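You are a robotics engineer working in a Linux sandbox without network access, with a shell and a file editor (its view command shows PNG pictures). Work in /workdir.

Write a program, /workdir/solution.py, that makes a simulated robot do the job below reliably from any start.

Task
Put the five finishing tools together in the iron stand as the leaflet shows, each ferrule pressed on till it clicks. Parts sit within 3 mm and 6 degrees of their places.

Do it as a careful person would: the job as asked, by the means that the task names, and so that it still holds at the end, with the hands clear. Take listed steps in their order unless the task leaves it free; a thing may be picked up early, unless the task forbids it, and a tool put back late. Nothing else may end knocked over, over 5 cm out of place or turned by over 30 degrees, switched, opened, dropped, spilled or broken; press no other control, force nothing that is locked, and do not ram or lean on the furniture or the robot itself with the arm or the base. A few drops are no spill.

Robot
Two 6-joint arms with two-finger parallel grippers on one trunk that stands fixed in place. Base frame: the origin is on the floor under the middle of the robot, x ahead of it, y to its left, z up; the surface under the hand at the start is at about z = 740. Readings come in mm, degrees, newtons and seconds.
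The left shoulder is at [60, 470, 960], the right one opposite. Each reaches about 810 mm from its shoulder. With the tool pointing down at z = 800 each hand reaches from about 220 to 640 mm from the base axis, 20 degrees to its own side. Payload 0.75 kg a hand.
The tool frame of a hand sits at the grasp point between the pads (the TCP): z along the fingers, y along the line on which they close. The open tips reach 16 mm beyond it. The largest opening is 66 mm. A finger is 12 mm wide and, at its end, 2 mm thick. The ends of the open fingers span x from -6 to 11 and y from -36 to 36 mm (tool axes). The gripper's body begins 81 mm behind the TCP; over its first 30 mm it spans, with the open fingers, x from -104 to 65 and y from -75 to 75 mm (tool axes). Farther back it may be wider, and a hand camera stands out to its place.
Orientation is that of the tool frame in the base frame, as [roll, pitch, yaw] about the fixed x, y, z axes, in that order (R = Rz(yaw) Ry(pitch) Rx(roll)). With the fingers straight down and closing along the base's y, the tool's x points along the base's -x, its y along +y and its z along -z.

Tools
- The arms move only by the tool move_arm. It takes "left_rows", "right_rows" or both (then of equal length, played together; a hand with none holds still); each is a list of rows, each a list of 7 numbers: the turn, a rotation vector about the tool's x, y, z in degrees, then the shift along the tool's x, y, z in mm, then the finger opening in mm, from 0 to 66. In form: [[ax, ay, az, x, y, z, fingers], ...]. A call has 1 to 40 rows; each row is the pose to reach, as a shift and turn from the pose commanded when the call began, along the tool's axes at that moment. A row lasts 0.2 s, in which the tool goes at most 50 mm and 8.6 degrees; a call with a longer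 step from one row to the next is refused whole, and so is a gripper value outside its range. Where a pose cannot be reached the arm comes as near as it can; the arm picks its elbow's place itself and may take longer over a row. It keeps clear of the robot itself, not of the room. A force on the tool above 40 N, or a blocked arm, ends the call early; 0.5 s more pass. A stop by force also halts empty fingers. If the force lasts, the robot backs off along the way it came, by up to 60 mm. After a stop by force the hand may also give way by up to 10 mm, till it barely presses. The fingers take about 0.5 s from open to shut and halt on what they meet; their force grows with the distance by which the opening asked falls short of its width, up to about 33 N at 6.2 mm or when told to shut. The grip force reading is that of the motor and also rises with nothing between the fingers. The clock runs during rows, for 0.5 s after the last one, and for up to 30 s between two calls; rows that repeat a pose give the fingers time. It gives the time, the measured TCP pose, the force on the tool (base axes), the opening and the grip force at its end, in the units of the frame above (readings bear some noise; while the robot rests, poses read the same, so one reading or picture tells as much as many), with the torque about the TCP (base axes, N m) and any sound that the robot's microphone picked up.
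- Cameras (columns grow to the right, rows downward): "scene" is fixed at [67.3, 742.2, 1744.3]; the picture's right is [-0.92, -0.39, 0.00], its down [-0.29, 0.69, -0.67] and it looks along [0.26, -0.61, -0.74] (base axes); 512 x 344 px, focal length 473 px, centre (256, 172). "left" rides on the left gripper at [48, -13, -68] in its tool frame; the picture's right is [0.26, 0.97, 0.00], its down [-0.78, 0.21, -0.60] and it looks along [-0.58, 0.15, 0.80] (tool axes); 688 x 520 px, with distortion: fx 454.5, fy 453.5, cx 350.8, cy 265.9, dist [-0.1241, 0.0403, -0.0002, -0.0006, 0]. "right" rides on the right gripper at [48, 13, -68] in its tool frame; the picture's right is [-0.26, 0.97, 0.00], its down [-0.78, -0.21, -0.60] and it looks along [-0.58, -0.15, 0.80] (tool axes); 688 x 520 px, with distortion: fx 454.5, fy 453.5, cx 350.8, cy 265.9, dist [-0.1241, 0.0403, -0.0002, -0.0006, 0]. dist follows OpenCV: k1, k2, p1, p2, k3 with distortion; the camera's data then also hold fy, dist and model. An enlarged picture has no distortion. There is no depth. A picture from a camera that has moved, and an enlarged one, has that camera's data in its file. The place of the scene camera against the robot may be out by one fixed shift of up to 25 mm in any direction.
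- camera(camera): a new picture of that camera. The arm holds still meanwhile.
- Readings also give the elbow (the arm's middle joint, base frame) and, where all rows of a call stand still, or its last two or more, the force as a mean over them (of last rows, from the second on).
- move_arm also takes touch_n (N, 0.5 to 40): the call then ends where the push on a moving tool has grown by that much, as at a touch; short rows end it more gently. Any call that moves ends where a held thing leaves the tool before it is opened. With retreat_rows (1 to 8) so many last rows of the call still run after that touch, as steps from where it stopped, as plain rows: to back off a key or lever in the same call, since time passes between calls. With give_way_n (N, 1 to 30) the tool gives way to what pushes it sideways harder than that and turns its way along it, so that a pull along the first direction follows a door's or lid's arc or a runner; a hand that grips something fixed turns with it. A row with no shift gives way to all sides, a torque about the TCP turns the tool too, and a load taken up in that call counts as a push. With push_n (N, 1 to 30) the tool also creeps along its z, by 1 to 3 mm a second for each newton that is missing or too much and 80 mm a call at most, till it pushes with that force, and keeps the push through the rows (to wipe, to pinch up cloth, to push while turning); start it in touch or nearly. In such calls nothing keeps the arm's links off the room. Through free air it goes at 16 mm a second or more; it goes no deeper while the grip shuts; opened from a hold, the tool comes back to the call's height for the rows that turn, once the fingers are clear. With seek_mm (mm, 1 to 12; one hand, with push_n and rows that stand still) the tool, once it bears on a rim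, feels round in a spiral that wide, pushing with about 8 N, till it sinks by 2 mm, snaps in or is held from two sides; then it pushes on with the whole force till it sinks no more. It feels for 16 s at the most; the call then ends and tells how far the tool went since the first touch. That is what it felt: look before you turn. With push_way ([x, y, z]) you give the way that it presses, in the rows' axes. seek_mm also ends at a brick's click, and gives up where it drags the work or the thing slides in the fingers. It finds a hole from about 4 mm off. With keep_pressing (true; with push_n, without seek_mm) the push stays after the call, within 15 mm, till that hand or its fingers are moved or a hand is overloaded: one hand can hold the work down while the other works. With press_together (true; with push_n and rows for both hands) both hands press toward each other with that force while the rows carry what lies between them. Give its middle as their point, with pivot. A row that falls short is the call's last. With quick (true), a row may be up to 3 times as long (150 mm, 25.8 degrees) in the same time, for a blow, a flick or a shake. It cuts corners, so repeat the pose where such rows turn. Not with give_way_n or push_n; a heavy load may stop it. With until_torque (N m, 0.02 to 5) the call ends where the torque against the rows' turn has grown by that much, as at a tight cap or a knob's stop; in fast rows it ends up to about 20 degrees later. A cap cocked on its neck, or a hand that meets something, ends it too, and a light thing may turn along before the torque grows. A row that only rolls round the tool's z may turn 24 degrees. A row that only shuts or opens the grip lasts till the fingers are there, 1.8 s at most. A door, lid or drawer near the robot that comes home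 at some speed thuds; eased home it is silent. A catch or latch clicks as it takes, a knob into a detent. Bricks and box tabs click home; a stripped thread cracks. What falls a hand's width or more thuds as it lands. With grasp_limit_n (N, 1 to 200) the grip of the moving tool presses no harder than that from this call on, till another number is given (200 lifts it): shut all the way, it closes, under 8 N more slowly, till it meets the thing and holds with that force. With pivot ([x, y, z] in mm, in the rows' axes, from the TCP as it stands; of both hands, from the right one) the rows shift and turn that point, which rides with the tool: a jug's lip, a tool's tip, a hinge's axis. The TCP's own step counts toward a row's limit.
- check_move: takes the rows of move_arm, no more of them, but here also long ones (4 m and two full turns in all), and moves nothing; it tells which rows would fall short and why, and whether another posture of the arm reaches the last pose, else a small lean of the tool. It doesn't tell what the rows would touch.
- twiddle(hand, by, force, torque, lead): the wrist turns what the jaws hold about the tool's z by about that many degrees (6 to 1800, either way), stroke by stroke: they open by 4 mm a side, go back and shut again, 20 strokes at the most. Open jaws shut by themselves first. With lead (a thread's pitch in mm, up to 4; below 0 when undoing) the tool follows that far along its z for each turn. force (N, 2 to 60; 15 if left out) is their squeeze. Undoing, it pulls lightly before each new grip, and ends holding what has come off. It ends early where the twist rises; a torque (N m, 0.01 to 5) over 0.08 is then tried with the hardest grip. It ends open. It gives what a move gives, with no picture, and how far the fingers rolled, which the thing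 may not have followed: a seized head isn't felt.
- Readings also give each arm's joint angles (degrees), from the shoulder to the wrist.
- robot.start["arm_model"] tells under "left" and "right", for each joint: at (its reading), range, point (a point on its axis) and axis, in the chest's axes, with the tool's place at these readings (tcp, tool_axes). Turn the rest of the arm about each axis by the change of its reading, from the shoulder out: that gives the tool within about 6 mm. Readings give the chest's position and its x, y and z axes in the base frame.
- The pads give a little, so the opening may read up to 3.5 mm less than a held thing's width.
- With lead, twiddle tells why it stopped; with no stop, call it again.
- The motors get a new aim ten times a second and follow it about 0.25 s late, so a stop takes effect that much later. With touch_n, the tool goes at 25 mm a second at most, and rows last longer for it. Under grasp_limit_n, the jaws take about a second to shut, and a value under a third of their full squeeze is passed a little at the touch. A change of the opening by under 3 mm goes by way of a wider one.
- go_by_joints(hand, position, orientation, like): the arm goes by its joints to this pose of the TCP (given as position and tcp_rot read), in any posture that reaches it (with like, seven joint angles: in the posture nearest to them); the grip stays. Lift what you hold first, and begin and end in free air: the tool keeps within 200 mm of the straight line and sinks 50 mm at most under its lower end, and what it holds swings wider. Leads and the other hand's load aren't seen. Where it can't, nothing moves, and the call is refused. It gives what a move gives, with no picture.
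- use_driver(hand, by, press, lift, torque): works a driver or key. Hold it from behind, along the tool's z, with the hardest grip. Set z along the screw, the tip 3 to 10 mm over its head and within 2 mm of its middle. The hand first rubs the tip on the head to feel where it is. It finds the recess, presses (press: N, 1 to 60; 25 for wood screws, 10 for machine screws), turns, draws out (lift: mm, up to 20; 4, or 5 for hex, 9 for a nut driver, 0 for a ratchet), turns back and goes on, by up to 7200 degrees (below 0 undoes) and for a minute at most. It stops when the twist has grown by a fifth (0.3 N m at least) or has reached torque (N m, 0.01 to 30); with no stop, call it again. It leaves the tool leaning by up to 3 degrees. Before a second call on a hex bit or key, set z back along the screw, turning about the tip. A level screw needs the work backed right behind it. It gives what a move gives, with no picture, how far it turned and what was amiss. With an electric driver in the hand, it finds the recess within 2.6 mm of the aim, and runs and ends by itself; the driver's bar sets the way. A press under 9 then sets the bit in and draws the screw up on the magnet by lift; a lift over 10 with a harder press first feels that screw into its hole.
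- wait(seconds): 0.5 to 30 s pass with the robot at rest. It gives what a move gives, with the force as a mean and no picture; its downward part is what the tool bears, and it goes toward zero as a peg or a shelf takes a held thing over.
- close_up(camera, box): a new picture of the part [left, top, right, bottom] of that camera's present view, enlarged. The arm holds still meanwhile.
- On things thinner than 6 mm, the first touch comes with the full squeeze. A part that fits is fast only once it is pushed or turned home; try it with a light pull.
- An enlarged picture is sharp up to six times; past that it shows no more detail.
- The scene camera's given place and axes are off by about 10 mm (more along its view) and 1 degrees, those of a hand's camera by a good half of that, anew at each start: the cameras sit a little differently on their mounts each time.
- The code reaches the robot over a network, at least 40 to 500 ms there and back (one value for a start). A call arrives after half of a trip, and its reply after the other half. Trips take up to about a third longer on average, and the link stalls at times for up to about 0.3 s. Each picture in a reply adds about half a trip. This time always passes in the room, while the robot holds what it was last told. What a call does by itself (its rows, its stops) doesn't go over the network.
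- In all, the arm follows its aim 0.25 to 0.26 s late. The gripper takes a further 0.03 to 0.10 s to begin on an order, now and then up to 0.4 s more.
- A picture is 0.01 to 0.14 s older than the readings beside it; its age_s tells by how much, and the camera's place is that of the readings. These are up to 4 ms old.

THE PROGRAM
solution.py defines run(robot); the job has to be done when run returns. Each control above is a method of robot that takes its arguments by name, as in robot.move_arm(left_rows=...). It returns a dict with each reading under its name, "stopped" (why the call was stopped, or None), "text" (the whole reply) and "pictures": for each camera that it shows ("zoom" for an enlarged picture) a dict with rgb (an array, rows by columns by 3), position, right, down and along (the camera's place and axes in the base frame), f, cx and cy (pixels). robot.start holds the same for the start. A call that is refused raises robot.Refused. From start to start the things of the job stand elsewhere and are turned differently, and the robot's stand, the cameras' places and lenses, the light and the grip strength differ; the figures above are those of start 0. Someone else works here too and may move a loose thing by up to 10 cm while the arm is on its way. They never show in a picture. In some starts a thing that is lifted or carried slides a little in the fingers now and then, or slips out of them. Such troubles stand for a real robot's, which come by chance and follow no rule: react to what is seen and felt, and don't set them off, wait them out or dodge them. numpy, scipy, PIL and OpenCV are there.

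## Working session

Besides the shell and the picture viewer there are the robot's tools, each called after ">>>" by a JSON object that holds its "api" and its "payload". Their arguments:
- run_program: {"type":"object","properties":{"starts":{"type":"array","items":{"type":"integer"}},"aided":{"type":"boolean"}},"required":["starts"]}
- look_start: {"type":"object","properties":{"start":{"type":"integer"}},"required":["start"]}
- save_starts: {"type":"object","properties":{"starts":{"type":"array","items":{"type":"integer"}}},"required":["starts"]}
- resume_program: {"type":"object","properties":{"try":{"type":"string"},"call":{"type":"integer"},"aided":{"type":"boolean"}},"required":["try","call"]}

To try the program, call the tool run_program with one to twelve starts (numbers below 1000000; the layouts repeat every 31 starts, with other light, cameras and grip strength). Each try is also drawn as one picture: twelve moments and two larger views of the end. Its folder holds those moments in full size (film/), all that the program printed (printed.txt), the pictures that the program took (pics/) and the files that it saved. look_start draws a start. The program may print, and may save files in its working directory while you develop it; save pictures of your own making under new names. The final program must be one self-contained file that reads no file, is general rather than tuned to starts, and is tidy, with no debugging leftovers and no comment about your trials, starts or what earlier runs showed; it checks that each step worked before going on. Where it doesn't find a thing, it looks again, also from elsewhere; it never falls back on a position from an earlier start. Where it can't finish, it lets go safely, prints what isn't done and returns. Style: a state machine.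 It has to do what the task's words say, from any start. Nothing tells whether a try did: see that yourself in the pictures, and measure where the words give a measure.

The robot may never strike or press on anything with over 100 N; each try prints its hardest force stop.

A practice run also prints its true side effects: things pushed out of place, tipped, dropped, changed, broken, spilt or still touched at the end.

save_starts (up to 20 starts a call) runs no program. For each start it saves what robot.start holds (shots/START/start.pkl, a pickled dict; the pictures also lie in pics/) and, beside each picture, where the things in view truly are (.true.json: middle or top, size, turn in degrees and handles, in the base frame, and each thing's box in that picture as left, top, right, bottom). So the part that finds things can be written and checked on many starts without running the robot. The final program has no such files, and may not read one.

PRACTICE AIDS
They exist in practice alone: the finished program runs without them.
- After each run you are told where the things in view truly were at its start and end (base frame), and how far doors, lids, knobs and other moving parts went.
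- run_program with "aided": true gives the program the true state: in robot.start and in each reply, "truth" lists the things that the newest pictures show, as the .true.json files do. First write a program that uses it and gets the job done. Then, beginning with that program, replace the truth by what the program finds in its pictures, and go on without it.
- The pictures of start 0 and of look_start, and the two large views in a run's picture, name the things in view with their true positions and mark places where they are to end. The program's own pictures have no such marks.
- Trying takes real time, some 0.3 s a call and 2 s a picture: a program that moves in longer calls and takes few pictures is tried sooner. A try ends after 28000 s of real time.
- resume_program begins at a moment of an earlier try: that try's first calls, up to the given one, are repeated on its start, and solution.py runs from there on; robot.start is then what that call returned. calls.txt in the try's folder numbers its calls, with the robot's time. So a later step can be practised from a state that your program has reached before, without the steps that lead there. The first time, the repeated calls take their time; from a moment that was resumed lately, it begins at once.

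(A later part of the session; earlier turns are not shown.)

```bash
cd /workdir && grep -v " pic\| ident\| new \|steer True" runs/019_start0/log.txt | cut -c1-150 | sed -n 1,150p
```

```text
[0 t0 c0] BEGIN 
[2 t4 c0] SURVEY 
[38 t66 c15]   travel miss [-0.2  0.5 -1.4 -0.6  1.0 -0.2] [ 27.1  39.9  44.1  -6.6 100.0 -26.3]
[41 t69 c18] FIND_STAND 
[41 t69 c18] CHOOSE 
[41 t69 c22] PICK red handle[578.7 166.2 785.0] left cost 0.0 lean 18 cant 0 slot
[54 t95 c23]   width 22.4
[56 t98 c23] WEIGH_UP 
[57 t98 c23]   turn cost 0.0 lean 19 cant 0 pinch at [-0.7  0.3 57.2]
[57 t98 c23] FIT the red tool's handle
[67 t108 c24] SEAT 
[68 t109 c24]   press 5.0 went 5.5 [ -0.9   0.0 -15.6  -0.4  -0.6   0.8] F [-3.0  3.2  2.9]
[69 t110 c24]   press 5.0 went 5.9 [-0.8 -0.9 -9.7 -0.5 -0.9 -0.3] F [-6.4  5.4  2.6]
[70 t111 c24]   press 5.0 went 5.8 [ 0.1 -0.7 -4.0 -0.7 -1.1  0.1] F [-8.9  6.3  1.9]
[71 t111 c24]   press 5.0 went 4.7 [ 0.1 -0.7  0.7 -0.5 -1.5 -0.8] F [-9.0  7.2  4.7]
[72 t112 c24]   press 2.5 went 0.0 [-0.5 -0.3  0.8 -0.4 -1.4 -0.9] F [-5.0  3.5  6.5]
[78 t121 c24] CHECK 
[79 t121 c25]   fault the red tool's handle None [-0.8  0.3 -0.5  1.3  0.5 90.9]
[79 t121 c25] CHOOSE 
[79 t121 c25] PICK yellow handle[333.1  -0.0 785.0] left cost 0.0 lean 5 cant 0 slot
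[95 t139 c27]   steer False 8 [ 0.2 -0.3 -1.7 -0.1 -0.1  0.1]
[97 t141 c27]   width 22.4
[99 t145 c27] WEIGH_UP 
[100 t145 c27]   turn cost 0.2 lean 5 cant -1 pinch at [-0.0 -0.1 58.0]
[100 t145 c27] FIT the yellow tool's handle
[107 t156 c27]   steer False 4 [-1.0  1.7 -1.5  0.2  0.3 -0.1]
[121 t167 c28]   press 3.0 went 3.3 [ 0.5 -0.5  3.4 -0.3 -0.6  0.5] F [-17.0  13.9  -0.4]
[121 t167 c28] SEAT 
[122 t167 c28]   press 5.0 went 5.1 [ -0.0   0.1 -15.5  -0.3  -0.7   0.3] F [-13.7  10.2   1.1]
[123 t168 c28]   press 5.0 went 4.3 [ -0.2   0.3 -11.1  -0.3  -0.8   0.4] F [-12.3  11.0   1.4]
[124 t169 c28]   press 5.0 went 5.6 [ 0.2 -0.2 -5.5 -0.6 -1.1  0.5] F [-16.8  14.6   1.3]
[125 t170 c28]   press 5.0 went 4.1 [-0.0 -0.1 -1.4 -0.7 -1.2  0.6] F [-13.3  11.2   1.6]
[126 t170 c28]   press 3.9 went 1.7 [-0.5  0.1  0.3 -0.6 -1.2  0.5] F [-2.9  2.2  4.1]
[127 t171 c28]   press 2.5 went 0.3 [-0.4  0.1  0.6 -0.7 -1.3  0.1] F [-15.3  13.8   2.3]
[133 t179 c28] CHECK 
[134 t179 c29]   fault the yellow tool's handle None [-0.5  0.3 -0.5  0.7  0.0 96.0]
[134 t179 c29] CHOOSE 
[134 t179 c29] PICK green handle[310.5 219.6 785.0] left cost 0.1 lean 12 cant 0 slot
[136 t184 c31] MISHAP grip the part has moved
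[136 t184 c31] RECOVER 
[140 t190 c32] CHOOSE 
[140 t190 c33] PICK green handle[310.7 219.7 785.0] left cost 0.1 lean 13 cant 0 slot
[142 t195 c34] MISHAP grip the part has moved
[142 t195 c34] RECOVER 
[146 t202 c36] CHOOSE 
[146 t202 c36] PICK green handle[310.7 219.7 785.0] left cost 0.1 lean 13 cant 0 slot
[157 t219 c39]   width 22.4
[159 t222 c39] WEIGH_UP 
[160 t222 c40]   turn cost 0.7 lean 12 cant 1 pinch at [-0.3 -0.5 56.5]
[160 t222 c40] FIT the green tool's handle
[172 t236 c41]   press 3.0 went 2.5 [ 0.1  0.3  3.2 -0.1 -0.3 -1.7] F [ 2.0 -2.2  2.3]
[172 t236 c41] SEAT 
[173 t236 c41]   press 5.0 went 5.9 [ -0.0  -0.6 -15.0  -0.5  -0.4  -0.9] F [-15.9  14.2   0.0]
[174 t237 c41]   press 5.0 went 6.3 [ 0.3 -1.1 -8.6 -0.6 -0.7 -1.8] F [-15.5  15.1   0.5]
[175 t238 c41]   press 5.0 went 5.7 [-0.1 -0.8 -3.0 -0.6 -0.9 -3.0] F [-10.4  10.1   1.8]
[176 t239 c41]   press 5.0 went 3.9 [-0.2 -0.5  1.0 -0.6 -0.9 -2.4] F [-12.3  12.5   2.3]
[177 t240 c41]   press 2.5 went 0.0 [-0.7  0.4  1.0 -0.3 -1.0 -3.1] F [-6.5  5.3  4.4]
[183 t248 c41] CHECK 
[184 t248 c42]   fault the green tool's handle None [-1.0  0.1 -0.2  0.4  0.6  9.2]
[184 t248 c42] CHOOSE 
[184 t248 c42] PICK blue handle[571.4  50.4 785.0] left cost 0.8 lean 41 cant 0 slot
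[201 t269 c44]   steer False 8 [-0.2 -0.5 -0.9 -1.9  0.7 -1.3]
[203 t271 c44]   width 22.5
[205 t274 c44] WEIGH_UP 
[206 t274 c45]   turn cost 0.2 lean 41 cant 1 pinch at [-0.3  0.3 58.5]
[206 t274 c45] FIT the blue tool's handle
[207 t282 c45]   travel miss [ 0.2 -1.1  1.8  0.6 -0.9  0.5] [-57.2  55.3  47.1  37.7  56.2 -67.8]
[216 t289 c46] SEAT 
[217 t290 c46]   press 5.0 went 5.9 [  0.5  -0.5 -15.3  -0.3  -0.3   0.9] F [-6.0  8.4  2.0]
[218 t290 c46]   press 5.0 went 5.9 [ 0.7 -0.6 -9.5  0.6 -0.4 -1.1] F [-9.6 14.8  3.0]
[219 t291 c46]   press 5.0 went 6.8 [ 0.9 -0.8 -2.6 -0.4 -0.4 -0.0] F [-11.0  16.1   3.1]
[220 t292 c46]   press 5.0 went 4.4 [ 0.0 -0.4  1.8  1.1 -0.2 -2.5] F [-7.1 12.3  3.4]
[221 t293 c46]   press 2.5 went -0.1 [-0.4  0.5  1.7  0.7 -0.8 -0.9] F [ 1.8 -5.4  1.6]
[227 t301 c46] CHECK 
[228 t301 c47]   fault the blue tool's handle None [  -1.2    0.1    0.5    0.1   -0.0 -178.7]
[228 t301 c47] CHOOSE 
[228 t301 c48] PICK white handle[419.4  29.4 785.0] right cost 0.0 lean 18 cant 0 slot
[242 t326 c49]   width 22.2
[244 t330 c49] WEIGH_UP 
[245 t330 c50]   turn cost 0.0 lean 18 cant -0 pinch at [-0.8 -0.7 55.3]
[245 t330 c50] FIT the white tool's handle
[255 t342 c51]   press 3.0 went 2.7 [ 0.1  0.6  2.2  0.4 -0.3 -0.7] F [-4.1 -4.2  1.5]
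[255 t342 c51] SEAT 
[256 t343 c51]   press 5.0 went -0.5 [ -2.4  -1.8 -22.3  -0.2   0.2  -0.1] F [-3.7 -3.7  6.1]
[257 t344 c51]   press 7.0 went 8.1 [ -0.8  -0.2 -14.2   0.2  -0.4   0.1] F [-11.3 -10.1   0.9]
[258 t344 c51]   press 7.0 went 6.3 [-0.9 -0.1 -7.9  0.2 -0.6  0.9] F [-4.8 -4.8  2.9]
[259 t345 c51]   press 7.0 went 6.9 [-0.4  0.1 -1.0  0.3 -1.0  1.6] F [-6.9 -6.3  2.1]
[260 t346 c51]   press 5.5 went -0.0 [-1.3 -0.8 -1.1  0.0 -0.8  2.0] F [-8.5 -7.3  8.4]
[261 t347 c51]   press 7.6 went -0.0 [-1.3 -0.9 -1.1  0.0 -0.8  2.1] F [-13.5 -10.6   9.6]
[262 t348 c51]   press 9.6 went 0.1 [-1.4 -0.9 -1.0 -0.0 -0.9  2.3] F [-13.1 -11.3  11.3]
[268 t356 c51] CHECK 
[269 t356 c51]   fault the white tool's handle None [-1.0 -0.4 -0.3  0.2  0.7 87.7]
[269 t356 c51] CHOOSE 
[269 t356 c52] PICK ferrule[568.6 118.6 746.7] left cost 1.3 lean 9f cant 0 slot
[284 t380 c52]   steer False 8 [-0.1 -0.2  0.9 -1.3  1.3 -0.2]
[286 t382 c52]   width 18.5
[288 t386 c52] WEIGH_UP 
[289 t386 c53]   turn cost 0.6 lean 11f cant -1 pinch at [-2.3 -0.1  7.2]
[289 t386 c53] FIT the red tool's ferrule
[317 t417 c54]   press 3.0 went -0.0 [-0.3  0.3 -0.2  0.2 -0.2 -3.6] F [-6.6  4.4  2.4]
[318 t418 c54]   press 3.0 went -0.2 [-1.3  1.0 -0.4  0.3  0.1 -3.6] F [ 0.8 -1.1  3.9]
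[334 t430 c54]   steer False 12 [ 0.2 -0.9  1.1  0.1 -0.9 -8.4]
[347 t439 c55]   steer False 12 [ 0.5 -0.4  1.6  0.3 -0.5 -6.8]
[349 t440 c55] SEAT 
[350 t441 c55]   press 5.0 went 0.7 [-1.6  0.1 -9.0  0.5  0.4 -6.4] F [-0.3  0.3  4.1]
[351 t442 c55]   press 5.0 went 1.7 [-0.9  0.3 -7.3  0.6  0.5 -5.6] F [ 3.2 -2.1  3.4]
[352 t442 c55]   press 5.0 went 1.8 [-0.2 -0.3 -5.5  0.4  0.3 -5.6] F [-1.8  2.2  1.9]
[353 t443 c55]   press 5.0 went 1.6 [-0.1 -0.1 -3.9  0.4  0.3 -5.3] F [-2.8  1.9  1.8]
[354 t444 c55]   press 5.0 went 1.3 [-1.6  0.5 -2.6  0.6  0.7 -5.2] F [-1.1  0.0  2.9]
[355 t445 c55]   press 5.0 went 0.8 [-1.6  1.3 -1.8  0.8  0.9 -4.4] F [ 2.1 -1.4  3.2]
[356 t446 c55]   press 4.3 went 1.2 [-0.0  0.9 -0.6  0.7  0.5 -4.4] F [-3.8  1.9  3.9]
[357 t446 c55] HEARD heard: snap
[357 t446 c55]   press 3.1 went 0.7 [-0.2 -0.1  0.1  0.4  0.5 -4.7] F [ 1.9 -0.8  3.6]
[363 t455 c55] CHECK 
[365 t455 c57]   fault the red tool's ferrule None [-0.2 -0.0 -0.5 -0.1  1.2 -7.6]
[365 t455 c57] CHOOSE 
[365 t455 c58] PICK ferrule[545.0 276.1 746.7] left cost 0.7 lean 11f cant 0 slot
[377 t477 c59]   width 18.3
[379 t481 c59] WEIGH_UP 
[380 t481 c59]   turn cost 0.4 lean 12f cant 1 pinch at [-1.8 -0.3  8.3]
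[380 t481 c59] FIT the yellow tool's ferrule
[401 t508 c60]   steer False 12 [ 1.1 -1.0 -0.2 -0.4 -0.2  4.0]
[414 t518 c60]   steer False 12 [ 0.1  1.0  0.8  0.4 -0.6  0.5]
[417 t520 c60]   press 3.0 went -0.1 [-1.8  1.1 -0.1  0.4  0.3  2.1] F [-1.9  2.1  5.0]
[418 t520 c60]   press 3.0 went 0.2 [-0.3  0.8  0.2  0.2  0.1  3.0] F [-4.2  3.0  4.0]
[431 t530 c60]   steer False 12 [ 0.6  1.0  0.7  0.7 -0.7 -0.2]
[444 t540 c61]   steer False 12 [ 0.7  0.1  1.2  0.8 -0.3  0.0]
[457 t550 c61]   steer False 12 [-0.6  0.6 -1.5  1.0  0.0 -0.5]
[460 t551 c61]   press 3.0 went 0.1 [-0.4  0.4  0.1  1.1  0.1 -0.1] F [-6.3  4.1  2.2]
[461 t552 c61]   press 3.0 went -0.0 [-0.3  0.2  0.1  1.0  0.0 -0.1] F [-5.5  5.1  1.1]
[474 t562 c61]   steer False 12 [-1.1  1.0  0.3  1.4  0.9  0.7]
[487 t572 c61]   steer False 12 [0.1 0.3 0.9 2.1 1.5 0.2]
[500 t582 c62]   steer False 12 [ 1.5 -1.0  1.1  2.1  0.8 -1.3]
[503 t583 c62]   press 3.0 went 0.1 [-1.4  0.9  0.3  2.6  1.8 -1.0] F [ 7.0 -6.7  3.5]
[504 t584 c62]   press 3.0 went 0.2 [-1.1  0.6  0.5  2.5  1.8 -0.9] F [ 4.7 -3.9  3.1]
[517 t594 c62]   steer False 12 [-0.2  0.5 -1.0  3.1  1.4 -3.1]
[530 t604 c62]   steer False 12 [ 1.7 -0.9 -0.5  2.6  1.2 -1.9]
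[543 t614 c62]   steer False 12 [ 1.0  0.1  1.7  2.9  2.1 -0.4]
[545 t615 c63] SEAT 
[546 t615 c63]   press 5.0 went 0.3 [ -0.8   0.5 -10.1   3.2   2.2   0.1] F [ 1.5 -0.8  3.2]
[547 t616 c63]   press 7.0 went 1.6 [-1.0 -0.4 -8.5  3.0  2.4  0.2] F [-2.3  2.8  2.7]
[548 t617 c63]   press 7.0 went 0.7 [-0.6 -0.4 -7.8  3.1  2.3 -0.1] F [ 3.0 -2.0  4.6]
[549 t618 c63]   press 9.0 went 4.8 [-0.5 -0.4 -3.0  3.0  2.1 -0.1] F [-4.8  4.8  2.4]
[550 t618 c63]   press 9.0 went 1.8 [-2.3  0.8 -1.2  3.2  2.5 -0.2] F [-0.7  1.5  3.7]
[551 t619 c63]   press 7.7 went 0.6 [-2.8  1.9 -0.7  3.5  2.8  0.1] F [ 3.8 -3.4  4.0]
[552 t620 c63] HEARD heard: snap
[552 t620 c63]   press 9.2 went 0.9 [-1.0 -0.0  0.2  3.0  2.3  0.2] F [-8.5  8.0  3.6]
[558 t628 c63] CHECK 
[560 t628 c64]   fault the yellow tool's ferrule None [-0.1 -0.2  0.1 -1.3  1.0 16.4]
[560 t628 c64] CHOOSE 
```

```bash
cd /workdir && grep -v " pic\| ident\| new \|steer\|WEIGH\|CHOOSE\|CHECK\|width" runs/019_start0/log.txt | cut -c1-130 | awk '/star/{f=1} f' | sed -n 1,130p
```

```text
[1275 t1238 c87] PICK star[327.3 -51.2 748.7] right cost 2.4 lean 66f cant 0 slot
[1293 t1263 c89]   turn cost 2.1 lean 64f cant 0 pinch at [ 0.0 -0.0 28.0]
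[1293 t1263 c89] FIT the red tool's star
[1315 t1290 c94]   press 3.0 went 0.6 [-0.2  0.1  1.9 -0.6 -0.0 -0.6] F [ -9.6 -18.5   4.1]
[1316 t1291 c94]   press 3.0 went 0.3 [-0.2  0.9  2.2 -0.1 -0.1 -0.6] F [-0.5 -1.4 -1.9]
[1355 t1321 c95] SEAT 
[1356 t1322 c95]   press 5.0 went -0.5 [  0.1  -1.3 -16.8  -1.2   0.7  -1.5] F [-2.1 -2.8  3.6]
[1357 t1322 c95]   press 7.0 went 9.7 [-0.3  1.0 -7.1 -1.3 -1.0 -1.9] F [ 7.1 15.1 -6.6]
[1358 t1323 c95]   press 7.0 went 2.8 [ 0.2 -0.3 -4.4 -1.9 -0.6 -2.4] F [3.4 5.5 1.5]
[1359 t1324 c95]   press 7.0 went 1.7 [ 0.5 -0.8 -2.7 -2.3 -0.5 -2.6] F [2.2 6.2 1.0]
[1360 t1325 c95]   press 7.0 went -1.2 [-0.2 -1.1 -3.9 -2.4 -0.0 -2.6] F [0.8 1.6 3.7]
[1361 t1326 c95]   press 9.0 went 2.8 [-0.3 -0.4 -1.1 -2.2  0.1 -2.6] F [-2.8 -6.7  3.7]
[1362 t1326 c95]   press 7.6 went -0.3 [-0.5 -1.5 -1.3 -2.8  0.4 -2.7] F [1.5 3.4 2.4]
[1363 t1327 c95]   press 9.8 went 0.3 [-1.0 -1.3 -1.0 -2.5  0.6 -2.8] F [ -7.4 -14.3   7.6]
[1371 t1335 c98]   fault the red tool's star None [   0.2   -0.1    1.2    0.7   -0.2 -141.1]
[1371 t1335 c98] PICK ring[417.7 198.7 747.8] left cost 2.7 lean 65f cant 0 slot
[1386 t1365 c100]   turn cost 3.9 lean 65f cant -0 pinch at [-0.0 -0.0 27.0]
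[1386 t1365 c100] FIT the yellow tool's ring
[1403 t1385 c102] SEAT 
[1404 t1386 c102]   press 5.0 went 4.8 [  0.4   1.2 -11.2   0.8  -1.3   0.4] F [ 0.6 -2.4 -0.7]
[1405 t1387 c102]   press 5.0 went 3.4 [-1.1 -0.2 -7.8  0.2 -0.9  0.5] F [ 0.4 -2.0  3.0]
[1406 t1388 c102]   press 5.0 went 5.6 [ 0.9 -0.1 -2.1  1.1 -2.0  0.3] F [ 1.8 -4.2 -0.9]
[1407 t1388 c102]   press 4.6 went 2.4 [ 0.2 -0.3  0.2  0.6 -0.9  0.6] F [-1.9  4.4  3.3]
[1408 t1389 c102]   press 2.5 went 0.2 [-0.8 -0.8  0.4  0.5 -0.9  0.6] F [-2.7  5.0  1.7]
[1416 t1397 c103]   fault the yellow tool's ring None [  0.8   0.5   0.8  -1.0  -0.7 131.4]
[1416 t1397 c103] PICK bar[ 285.6 -137.2  745.6] right cost 4.8 lean 85 cant 0 slot
[1417 t1405 c103]   travel miss [ 0.7  0.3 -1.1 -1.2  0.2  1.0] [  0.0 -15.0 105.0   0.0  90.0   0.0]
[1429 t1421 c105]   turn cost 1.2 lean 79 cant 1 pinch at [ 0.1  0.8 29.0]
[1429 t1421 c105] FIT the green tool's bar
[1438 t1432 c106] SEAT 
[1439 t1433 c106]   press 5.0 went 4.5 [ -0.1  -1.2 -12.1   0.2  -0.9  -0.3] F [ -5.8 -10.5   0.8]
[1440 t1434 c106]   press 5.0 went 3.3 [-0.5 -1.0 -8.7 -0.0 -2.0 -0.2] F [ -5.7 -11.0   1.3]
[1441 t1435 c106]   press 5.0 went 5.7 [-0.5 -1.3 -3.1  0.3 -2.2 -0.2] F [ -7.3 -15.0   3.5]
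[1442 t1436 c106]   press 5.0 went 3.7 [-0.8 -0.7  0.6  0.8 -2.2 -0.1] F [ -8.5 -14.2   4.8]
[1443 t1436 c106]   press 2.5 went 0.1 [-0.7 -0.5  0.6  0.2 -2.6  0.3] F [-3.4 -7.8  1.1]
[1451 t1444 c107]   fault the green tool's bar None [  1.9   0.2   0.6  -0.7  -0.2 178.4]
[1451 t1444 c107] PICK cross[375.0 132.8 748.3] left cost 2.5 lean 66f cant 0 slot
[1468 t1471 c109]   turn cost 2.0 lean 66f cant 0 pinch at [ 0.8 -0.4 28.4]
[1468 t1471 c109] FIT the blue tool's cross
[1469 t1479 c109]   travel miss [-0.3 -0.6  1.2  1.9 -0.4 -1.5] [-62.6  52.9  60.8  74.8  55.3  77.2]
[1487 t1492 c110] SEAT 
[1488 t1493 c110]   press 5.0 went 3.4 [  1.0   1.5 -12.7   0.9  -1.1   0.8] F [ 1.1 -4.3 -0.5]
[1489 t1494 c110]   press 5.0 went 4.1 [-1.1 -0.6 -8.6  0.4 -0.4  0.7] F [-1.7  4.6  3.1]
[1490 t1494 c110]   press 5.0 went 4.2 [ 0.8  1.2 -4.4  0.4 -1.5  1.3] F [-5.2  7.7  0.0]
[1491 t1495 c110]   press 5.0 went 2.6 [-1.5 -1.0 -1.8  0.2 -0.6  0.6] F [-5.4 12.4  5.4]
[1492 t1496 c110]   press 4.3 went -0.1 [-1.2  0.1 -1.9  0.3 -0.8  0.9] F [ 2.2 -5.7 -1.1]
[1493 t1497 c110]   press 6.4 went -0.0 [-1.8  0.5 -1.9  1.3 -0.4  0.4] F [-2.9  6.3  5.7]
[1494 t1498 c110]   press 8.4 went 0.1 [-2.1  0.8 -1.8  0.6 -0.5  0.8] F [-7.3 13.6  7.0]
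[1495 t1498 c110]   press 10.3 went 0.1 [-2.4  0.9 -1.7  0.5 -0.4  0.8] F [-6.5 12.5  8.7]
[1503 t1507 c111]   fault the blue tool's cross None [ 0.4  0.1  1.3 -0.6 -1.4 88.5]
[1503 t1507 c111] PICK triangle[ 341.9 -215.4  747.6] right cost 4.9 lean 88 cant 0 slot
[1518 t1531 c113]   turn cost inf lean 88 cant -0 pinch at [ 0.3 -2.3 29.4]
[1518 t1531 c113] RELAY 
[1518 t1531 c114]   turn cost inf lean 88 cant -0 pinch at [ 0.3 -2.3 29.4]
[1518 t1531 c114]   set down [254.4 -90.0 745.9]
[1524 t1539 c114]   press 5.9 went 4.0 [  0.1  -0.8 -20.0  -0.7   0.3   0.4] F [-2.1 -5.3  4.4]
[1525 t1540 c114]   press 1.8 went -0.0 [  0.3  -0.6 -20.0  -0.6   0.2   0.4] F [-3.9 -7.5  4.6]
[1531 t1548 c115] PICK triangle[274.3 -74.5 750.7] right cost 4.0 lean 87 cant 0 slot
[1553 t1569 c116]   turn cost inf lean 89 cant -0 pinch at [ 0.4  2.2 26.8]
[1553 t1569 c116] RELAY 
[1553 t1569 c116]   turn cost inf lean 89 cant -0 pinch at [ 0.4  2.2 26.8]
[1553 t1569 c116]   set down [254.4 -90.0 745.9]
[1558 t1575 c117]   press 4.5 went 3.0 [ -0.4  -0.9 -20.1  -0.4  -0.4  -0.2] F [-2.4 -3.8  5.1]
[1559 t1576 c117]   press 1.6 went 0.0 [ -0.5  -1.0 -20.1  -0.4  -0.4  -0.2] F [-1.5 -2.1  4.3]
[1565 t1583 c117] PICK triangle[275.3 -72.9 750.9] right cost 3.9 lean 88 cant 0 slot
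[1587 t1605 c119]   turn cost inf lean 91 cant 0 pinch at [ 0.3  2.4 27.5]
[1587 t1605 c119] RELAY 
[1587 t1605 c119]   turn cost inf lean 91 cant 0 pinch at [ 0.3  2.4 27.5]
[1587 t1605 c119]   set down [254.4 -90.0 745.9]
[1593 t1612 c119]   press 3.7 went 2.6 [ -0.5  -0.4 -19.6  -0.3   0.2   0.7] F [-1.5 -2.4  4.1]
[1594 t1612 c119]   press 1.3 went 0.2 [ -0.9  -0.1 -19.4   0.1   1.1  -0.1] F [1.9 2.9 1.4]
[1600 t1620 c120] PICK triangle[274.8 -75.1 750.6] right cost 4.0 lean 87 cant 0 slot
[1616 t1636 c122]   turn cost inf lean 89 cant -1 pinch at [ 0.3  0.3 28.8]
[1616 t1636 c122] RELAY 
[1616 t1636 c122]   turn cost inf lean 89 cant -1 pinch at [ 0.3  0.3 28.8]
[1616 t1636 c122]   set down [254.4 -90.0 745.9]
[1622 t1643 c122]   press 4.0 went 2.3 [  0.2  -1.4 -20.4  -0.1  -0.4   0.2] F [0.7 0.7 2.8]
[1623 t1644 c122]   press 1.8 went 0.7 [ -0.3  -0.2 -19.7   0.2  -0.3   0.0] F [-0.3 -1.8  3.4]
[1624 t1645 c122]   press 1.1 went 0.1 [  0.0  -0.3 -19.6   0.1  -0.3   0.2] F [ 2.9  4.5 -2.4]
[1630 t1652 c123] PICK triangle[273.9 -75.2 750.5] right cost 3.9 lean 87 cant 0 slot
[1646 t1668 c124]   turn cost inf lean 90 cant 0 pinch at [ 0.3  1.0 28.5]
[1646 t1668 c124] RELAY 
[1646 t1668 c125]   turn cost inf lean 90 cant 0 pinch at [ 0.3  1.0 28.5]
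[1646 t1668 c125]   set down [254.4 -90.0 745.9]
[1652 t1676 c125]   press 4.7 went 3.7 [ -0.8  -1.9 -19.7  -0.0   0.1  -0.0] F [-2.2 -4.1  4.4]
[1653 t1677 c125]   press 1.3 went -0.3 [ -0.6  -1.6 -20.0   0.3  -0.1  -0.2] F [-4.5 -7.1  5.9]
[1659 t1684 c126] PICK triangle[274.6 -73.5 750.0] right cost 4.0 lean 87 cant 0 slot
[1682 t1707 c127]   turn cost inf lean 89 cant 0 pinch at [ 0.3  3.0 27.1]
[1682 t1707 c127] RELAY 
[1682 t1707 c128]   turn cost inf lean 89 cant 0 pinch at [ 0.3  3.0 27.1]
[1682 t1707 c128]   set down [254.4 -90.0 745.9]
[1688 t1714 c128]   press 4.6 went 3.7 [  0.1   0.2 -19.5  -0.1  -0.5   0.1] F [ 0.5 -0.7  2.5]
[1694 t1721 c129] PICK triangle[273.3 -77.2 750.2] right cost 3.9 lean 87 cant 0 slot
[1710 t1737 c130]   turn cost 4.0 lean 87 cant -0 pinch at [ 0.2  0.0 27.3]
[1710 t1737 c130] FIT the white tool's triangle
[1744 t1768 c131]   press 3.0 went 5.5 [ 1.3 -0.5  7.2  0.6 -0.2  3.6] F [ 2.0  0.9 -4.5]
[1744 t1768 c131] SEAT 
[1745 t1769 c131]   press 5.0 went 4.1 [ 1.0  0.8 -8.7  1.8 -0.5  3.8] F [-1.9 -2.1 -0.1]
[1746 t1770 c131]   press 5.0 went 5.1 [ 0.5  1.4 -3.6  0.7 -0.0  1.9] F [-6.6 -3.8  5.1]
[1747 t1770 c131]   press 5.0 went 4.1 [ 0.4  0.2  0.5  1.6 -0.5  2.9] F [ 4.6  1.6 -3.6]
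[1748 t1771 c131]   press 2.5 went 0.1 [ 0.2  0.3  0.6  1.7 -0.6  2.9] F [ 0.6 -0.2  0.6]
[1756 t1779 c133]   fault the white tool's triangle out [   3.0    4.6    1.0    0.9    3.7 -124.1]
[1756 t1779 c133]   forget triangle [508.4 -70.4 846.9]
[1756 t1779 c133] SEARCH ["the white tool's triangle"]
[1772 t1826 c146]   travel miss [-0.1  0.4 -1.3 -0.4  0.6  0.1] [-21.3  40.3  51.9  -5.5  79.6 116.3]
[1795 t1876 c163]   travel miss [-0.2  0.9 -2.1 -0.0  1.3 -0.1] [ 51.6  57.4  22.9 -13.0  81.7 123.3]
[1796 t1876 c163] SEARCH ["the white tool's triangle"]
[1811 t1914 c178]   travel miss [-0.3  0.9 -2.2  0.0  1.4 -0.1] [ 41.2  56.6  27.5   4.0  73.4 -81.0]
[1813 t1914 c182]   forget triangle [563.6 372.5 751.7]
[1814 t1914 c183]   forget triangle [501.0 323.5 757.4]
[1814 t1914 c183]   forget bar [431.6 386.1 747.7]
[1815 t1924 c183]   travel miss [-0.1 -1.2  1.3 -0.1 -0.3 -0.4] [  0.0 -15.0 105.0   0.0  90.0   0.0]
[1824 t1952 c196]   travel miss [-0.1 -1.0  1.7  0.2 -0.9 -0.3] [ -66.2   41.9   47.2    6.0   84.9 -137.1]
[1837 t1983 c210]   forget triangle [481.0 318.5 759.7]
[1837 t1983 c210]   forget ring [561.5 373.7 749.4]
[1840 t1988 c214] SEARCH ["the white tool's triangle"]
[1842 t2000 c214]   travel miss [ 0.1  0.7 -1.2 -0.2  0.8 -0.1] [ 12.5  28.0  87.5 -22.7  75.5 -14.6]
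[1844 t2000 c215]   forget cross [498.0 471.9 747.3]
[1871 t2070 c237]   forget triangle [571.6 372.3 750.5]
[1886 t2102 c246]   travel miss [ 0.0  0.9 -0.9 -0.3  1.4 -0.3] [-48.1  44.3  47.7 -11.5  64.7 -52.3]
[1887 t2102 c247] FINISH 
[1888 t2108 c247]   fault the red tool's handle None [-0.0  0.2 -0.4  0.0  0.1 93.1]
[1888 t2108 c247]   fault the yellow tool's handle None [-0.2  0.3 -1.1  0.1  0.1 88.3]
[1888 t2108 c247]   fault the green tool's handle None [ 0.3  0.0 -0.0 -0.0 -0.0 26.2]
[1888 t2108 c247]   fault the blue tool's handle None [   0.3   -0.2   -2.0   -0.6    0.1 -175.7]
[1888 t2108 c247]   fault the white tool's handle None [ 0.7  0.2 -1.9 -0.7 -0.6 70.8]
[1888 t2108 c247]   fault the red tool's ferrule None [ 0.1 -0.1  0.1 -0.3 -0.0 -8.4]
[1888 t2108 c247]   fault the yellow tool's ferrule None [-0.2 -0.2  0.7 -0.6  0.7  8.1]
[1888 t2108 c247]   fault the green tool's ferrule None [-0.0 -0.1  0.2 -0.1  0.2 96.5]
[1888 t2108 c247]   fault the blue tool's ferrule high [-1.0  0.2  2.2  0.3  0.2 36.6]
```

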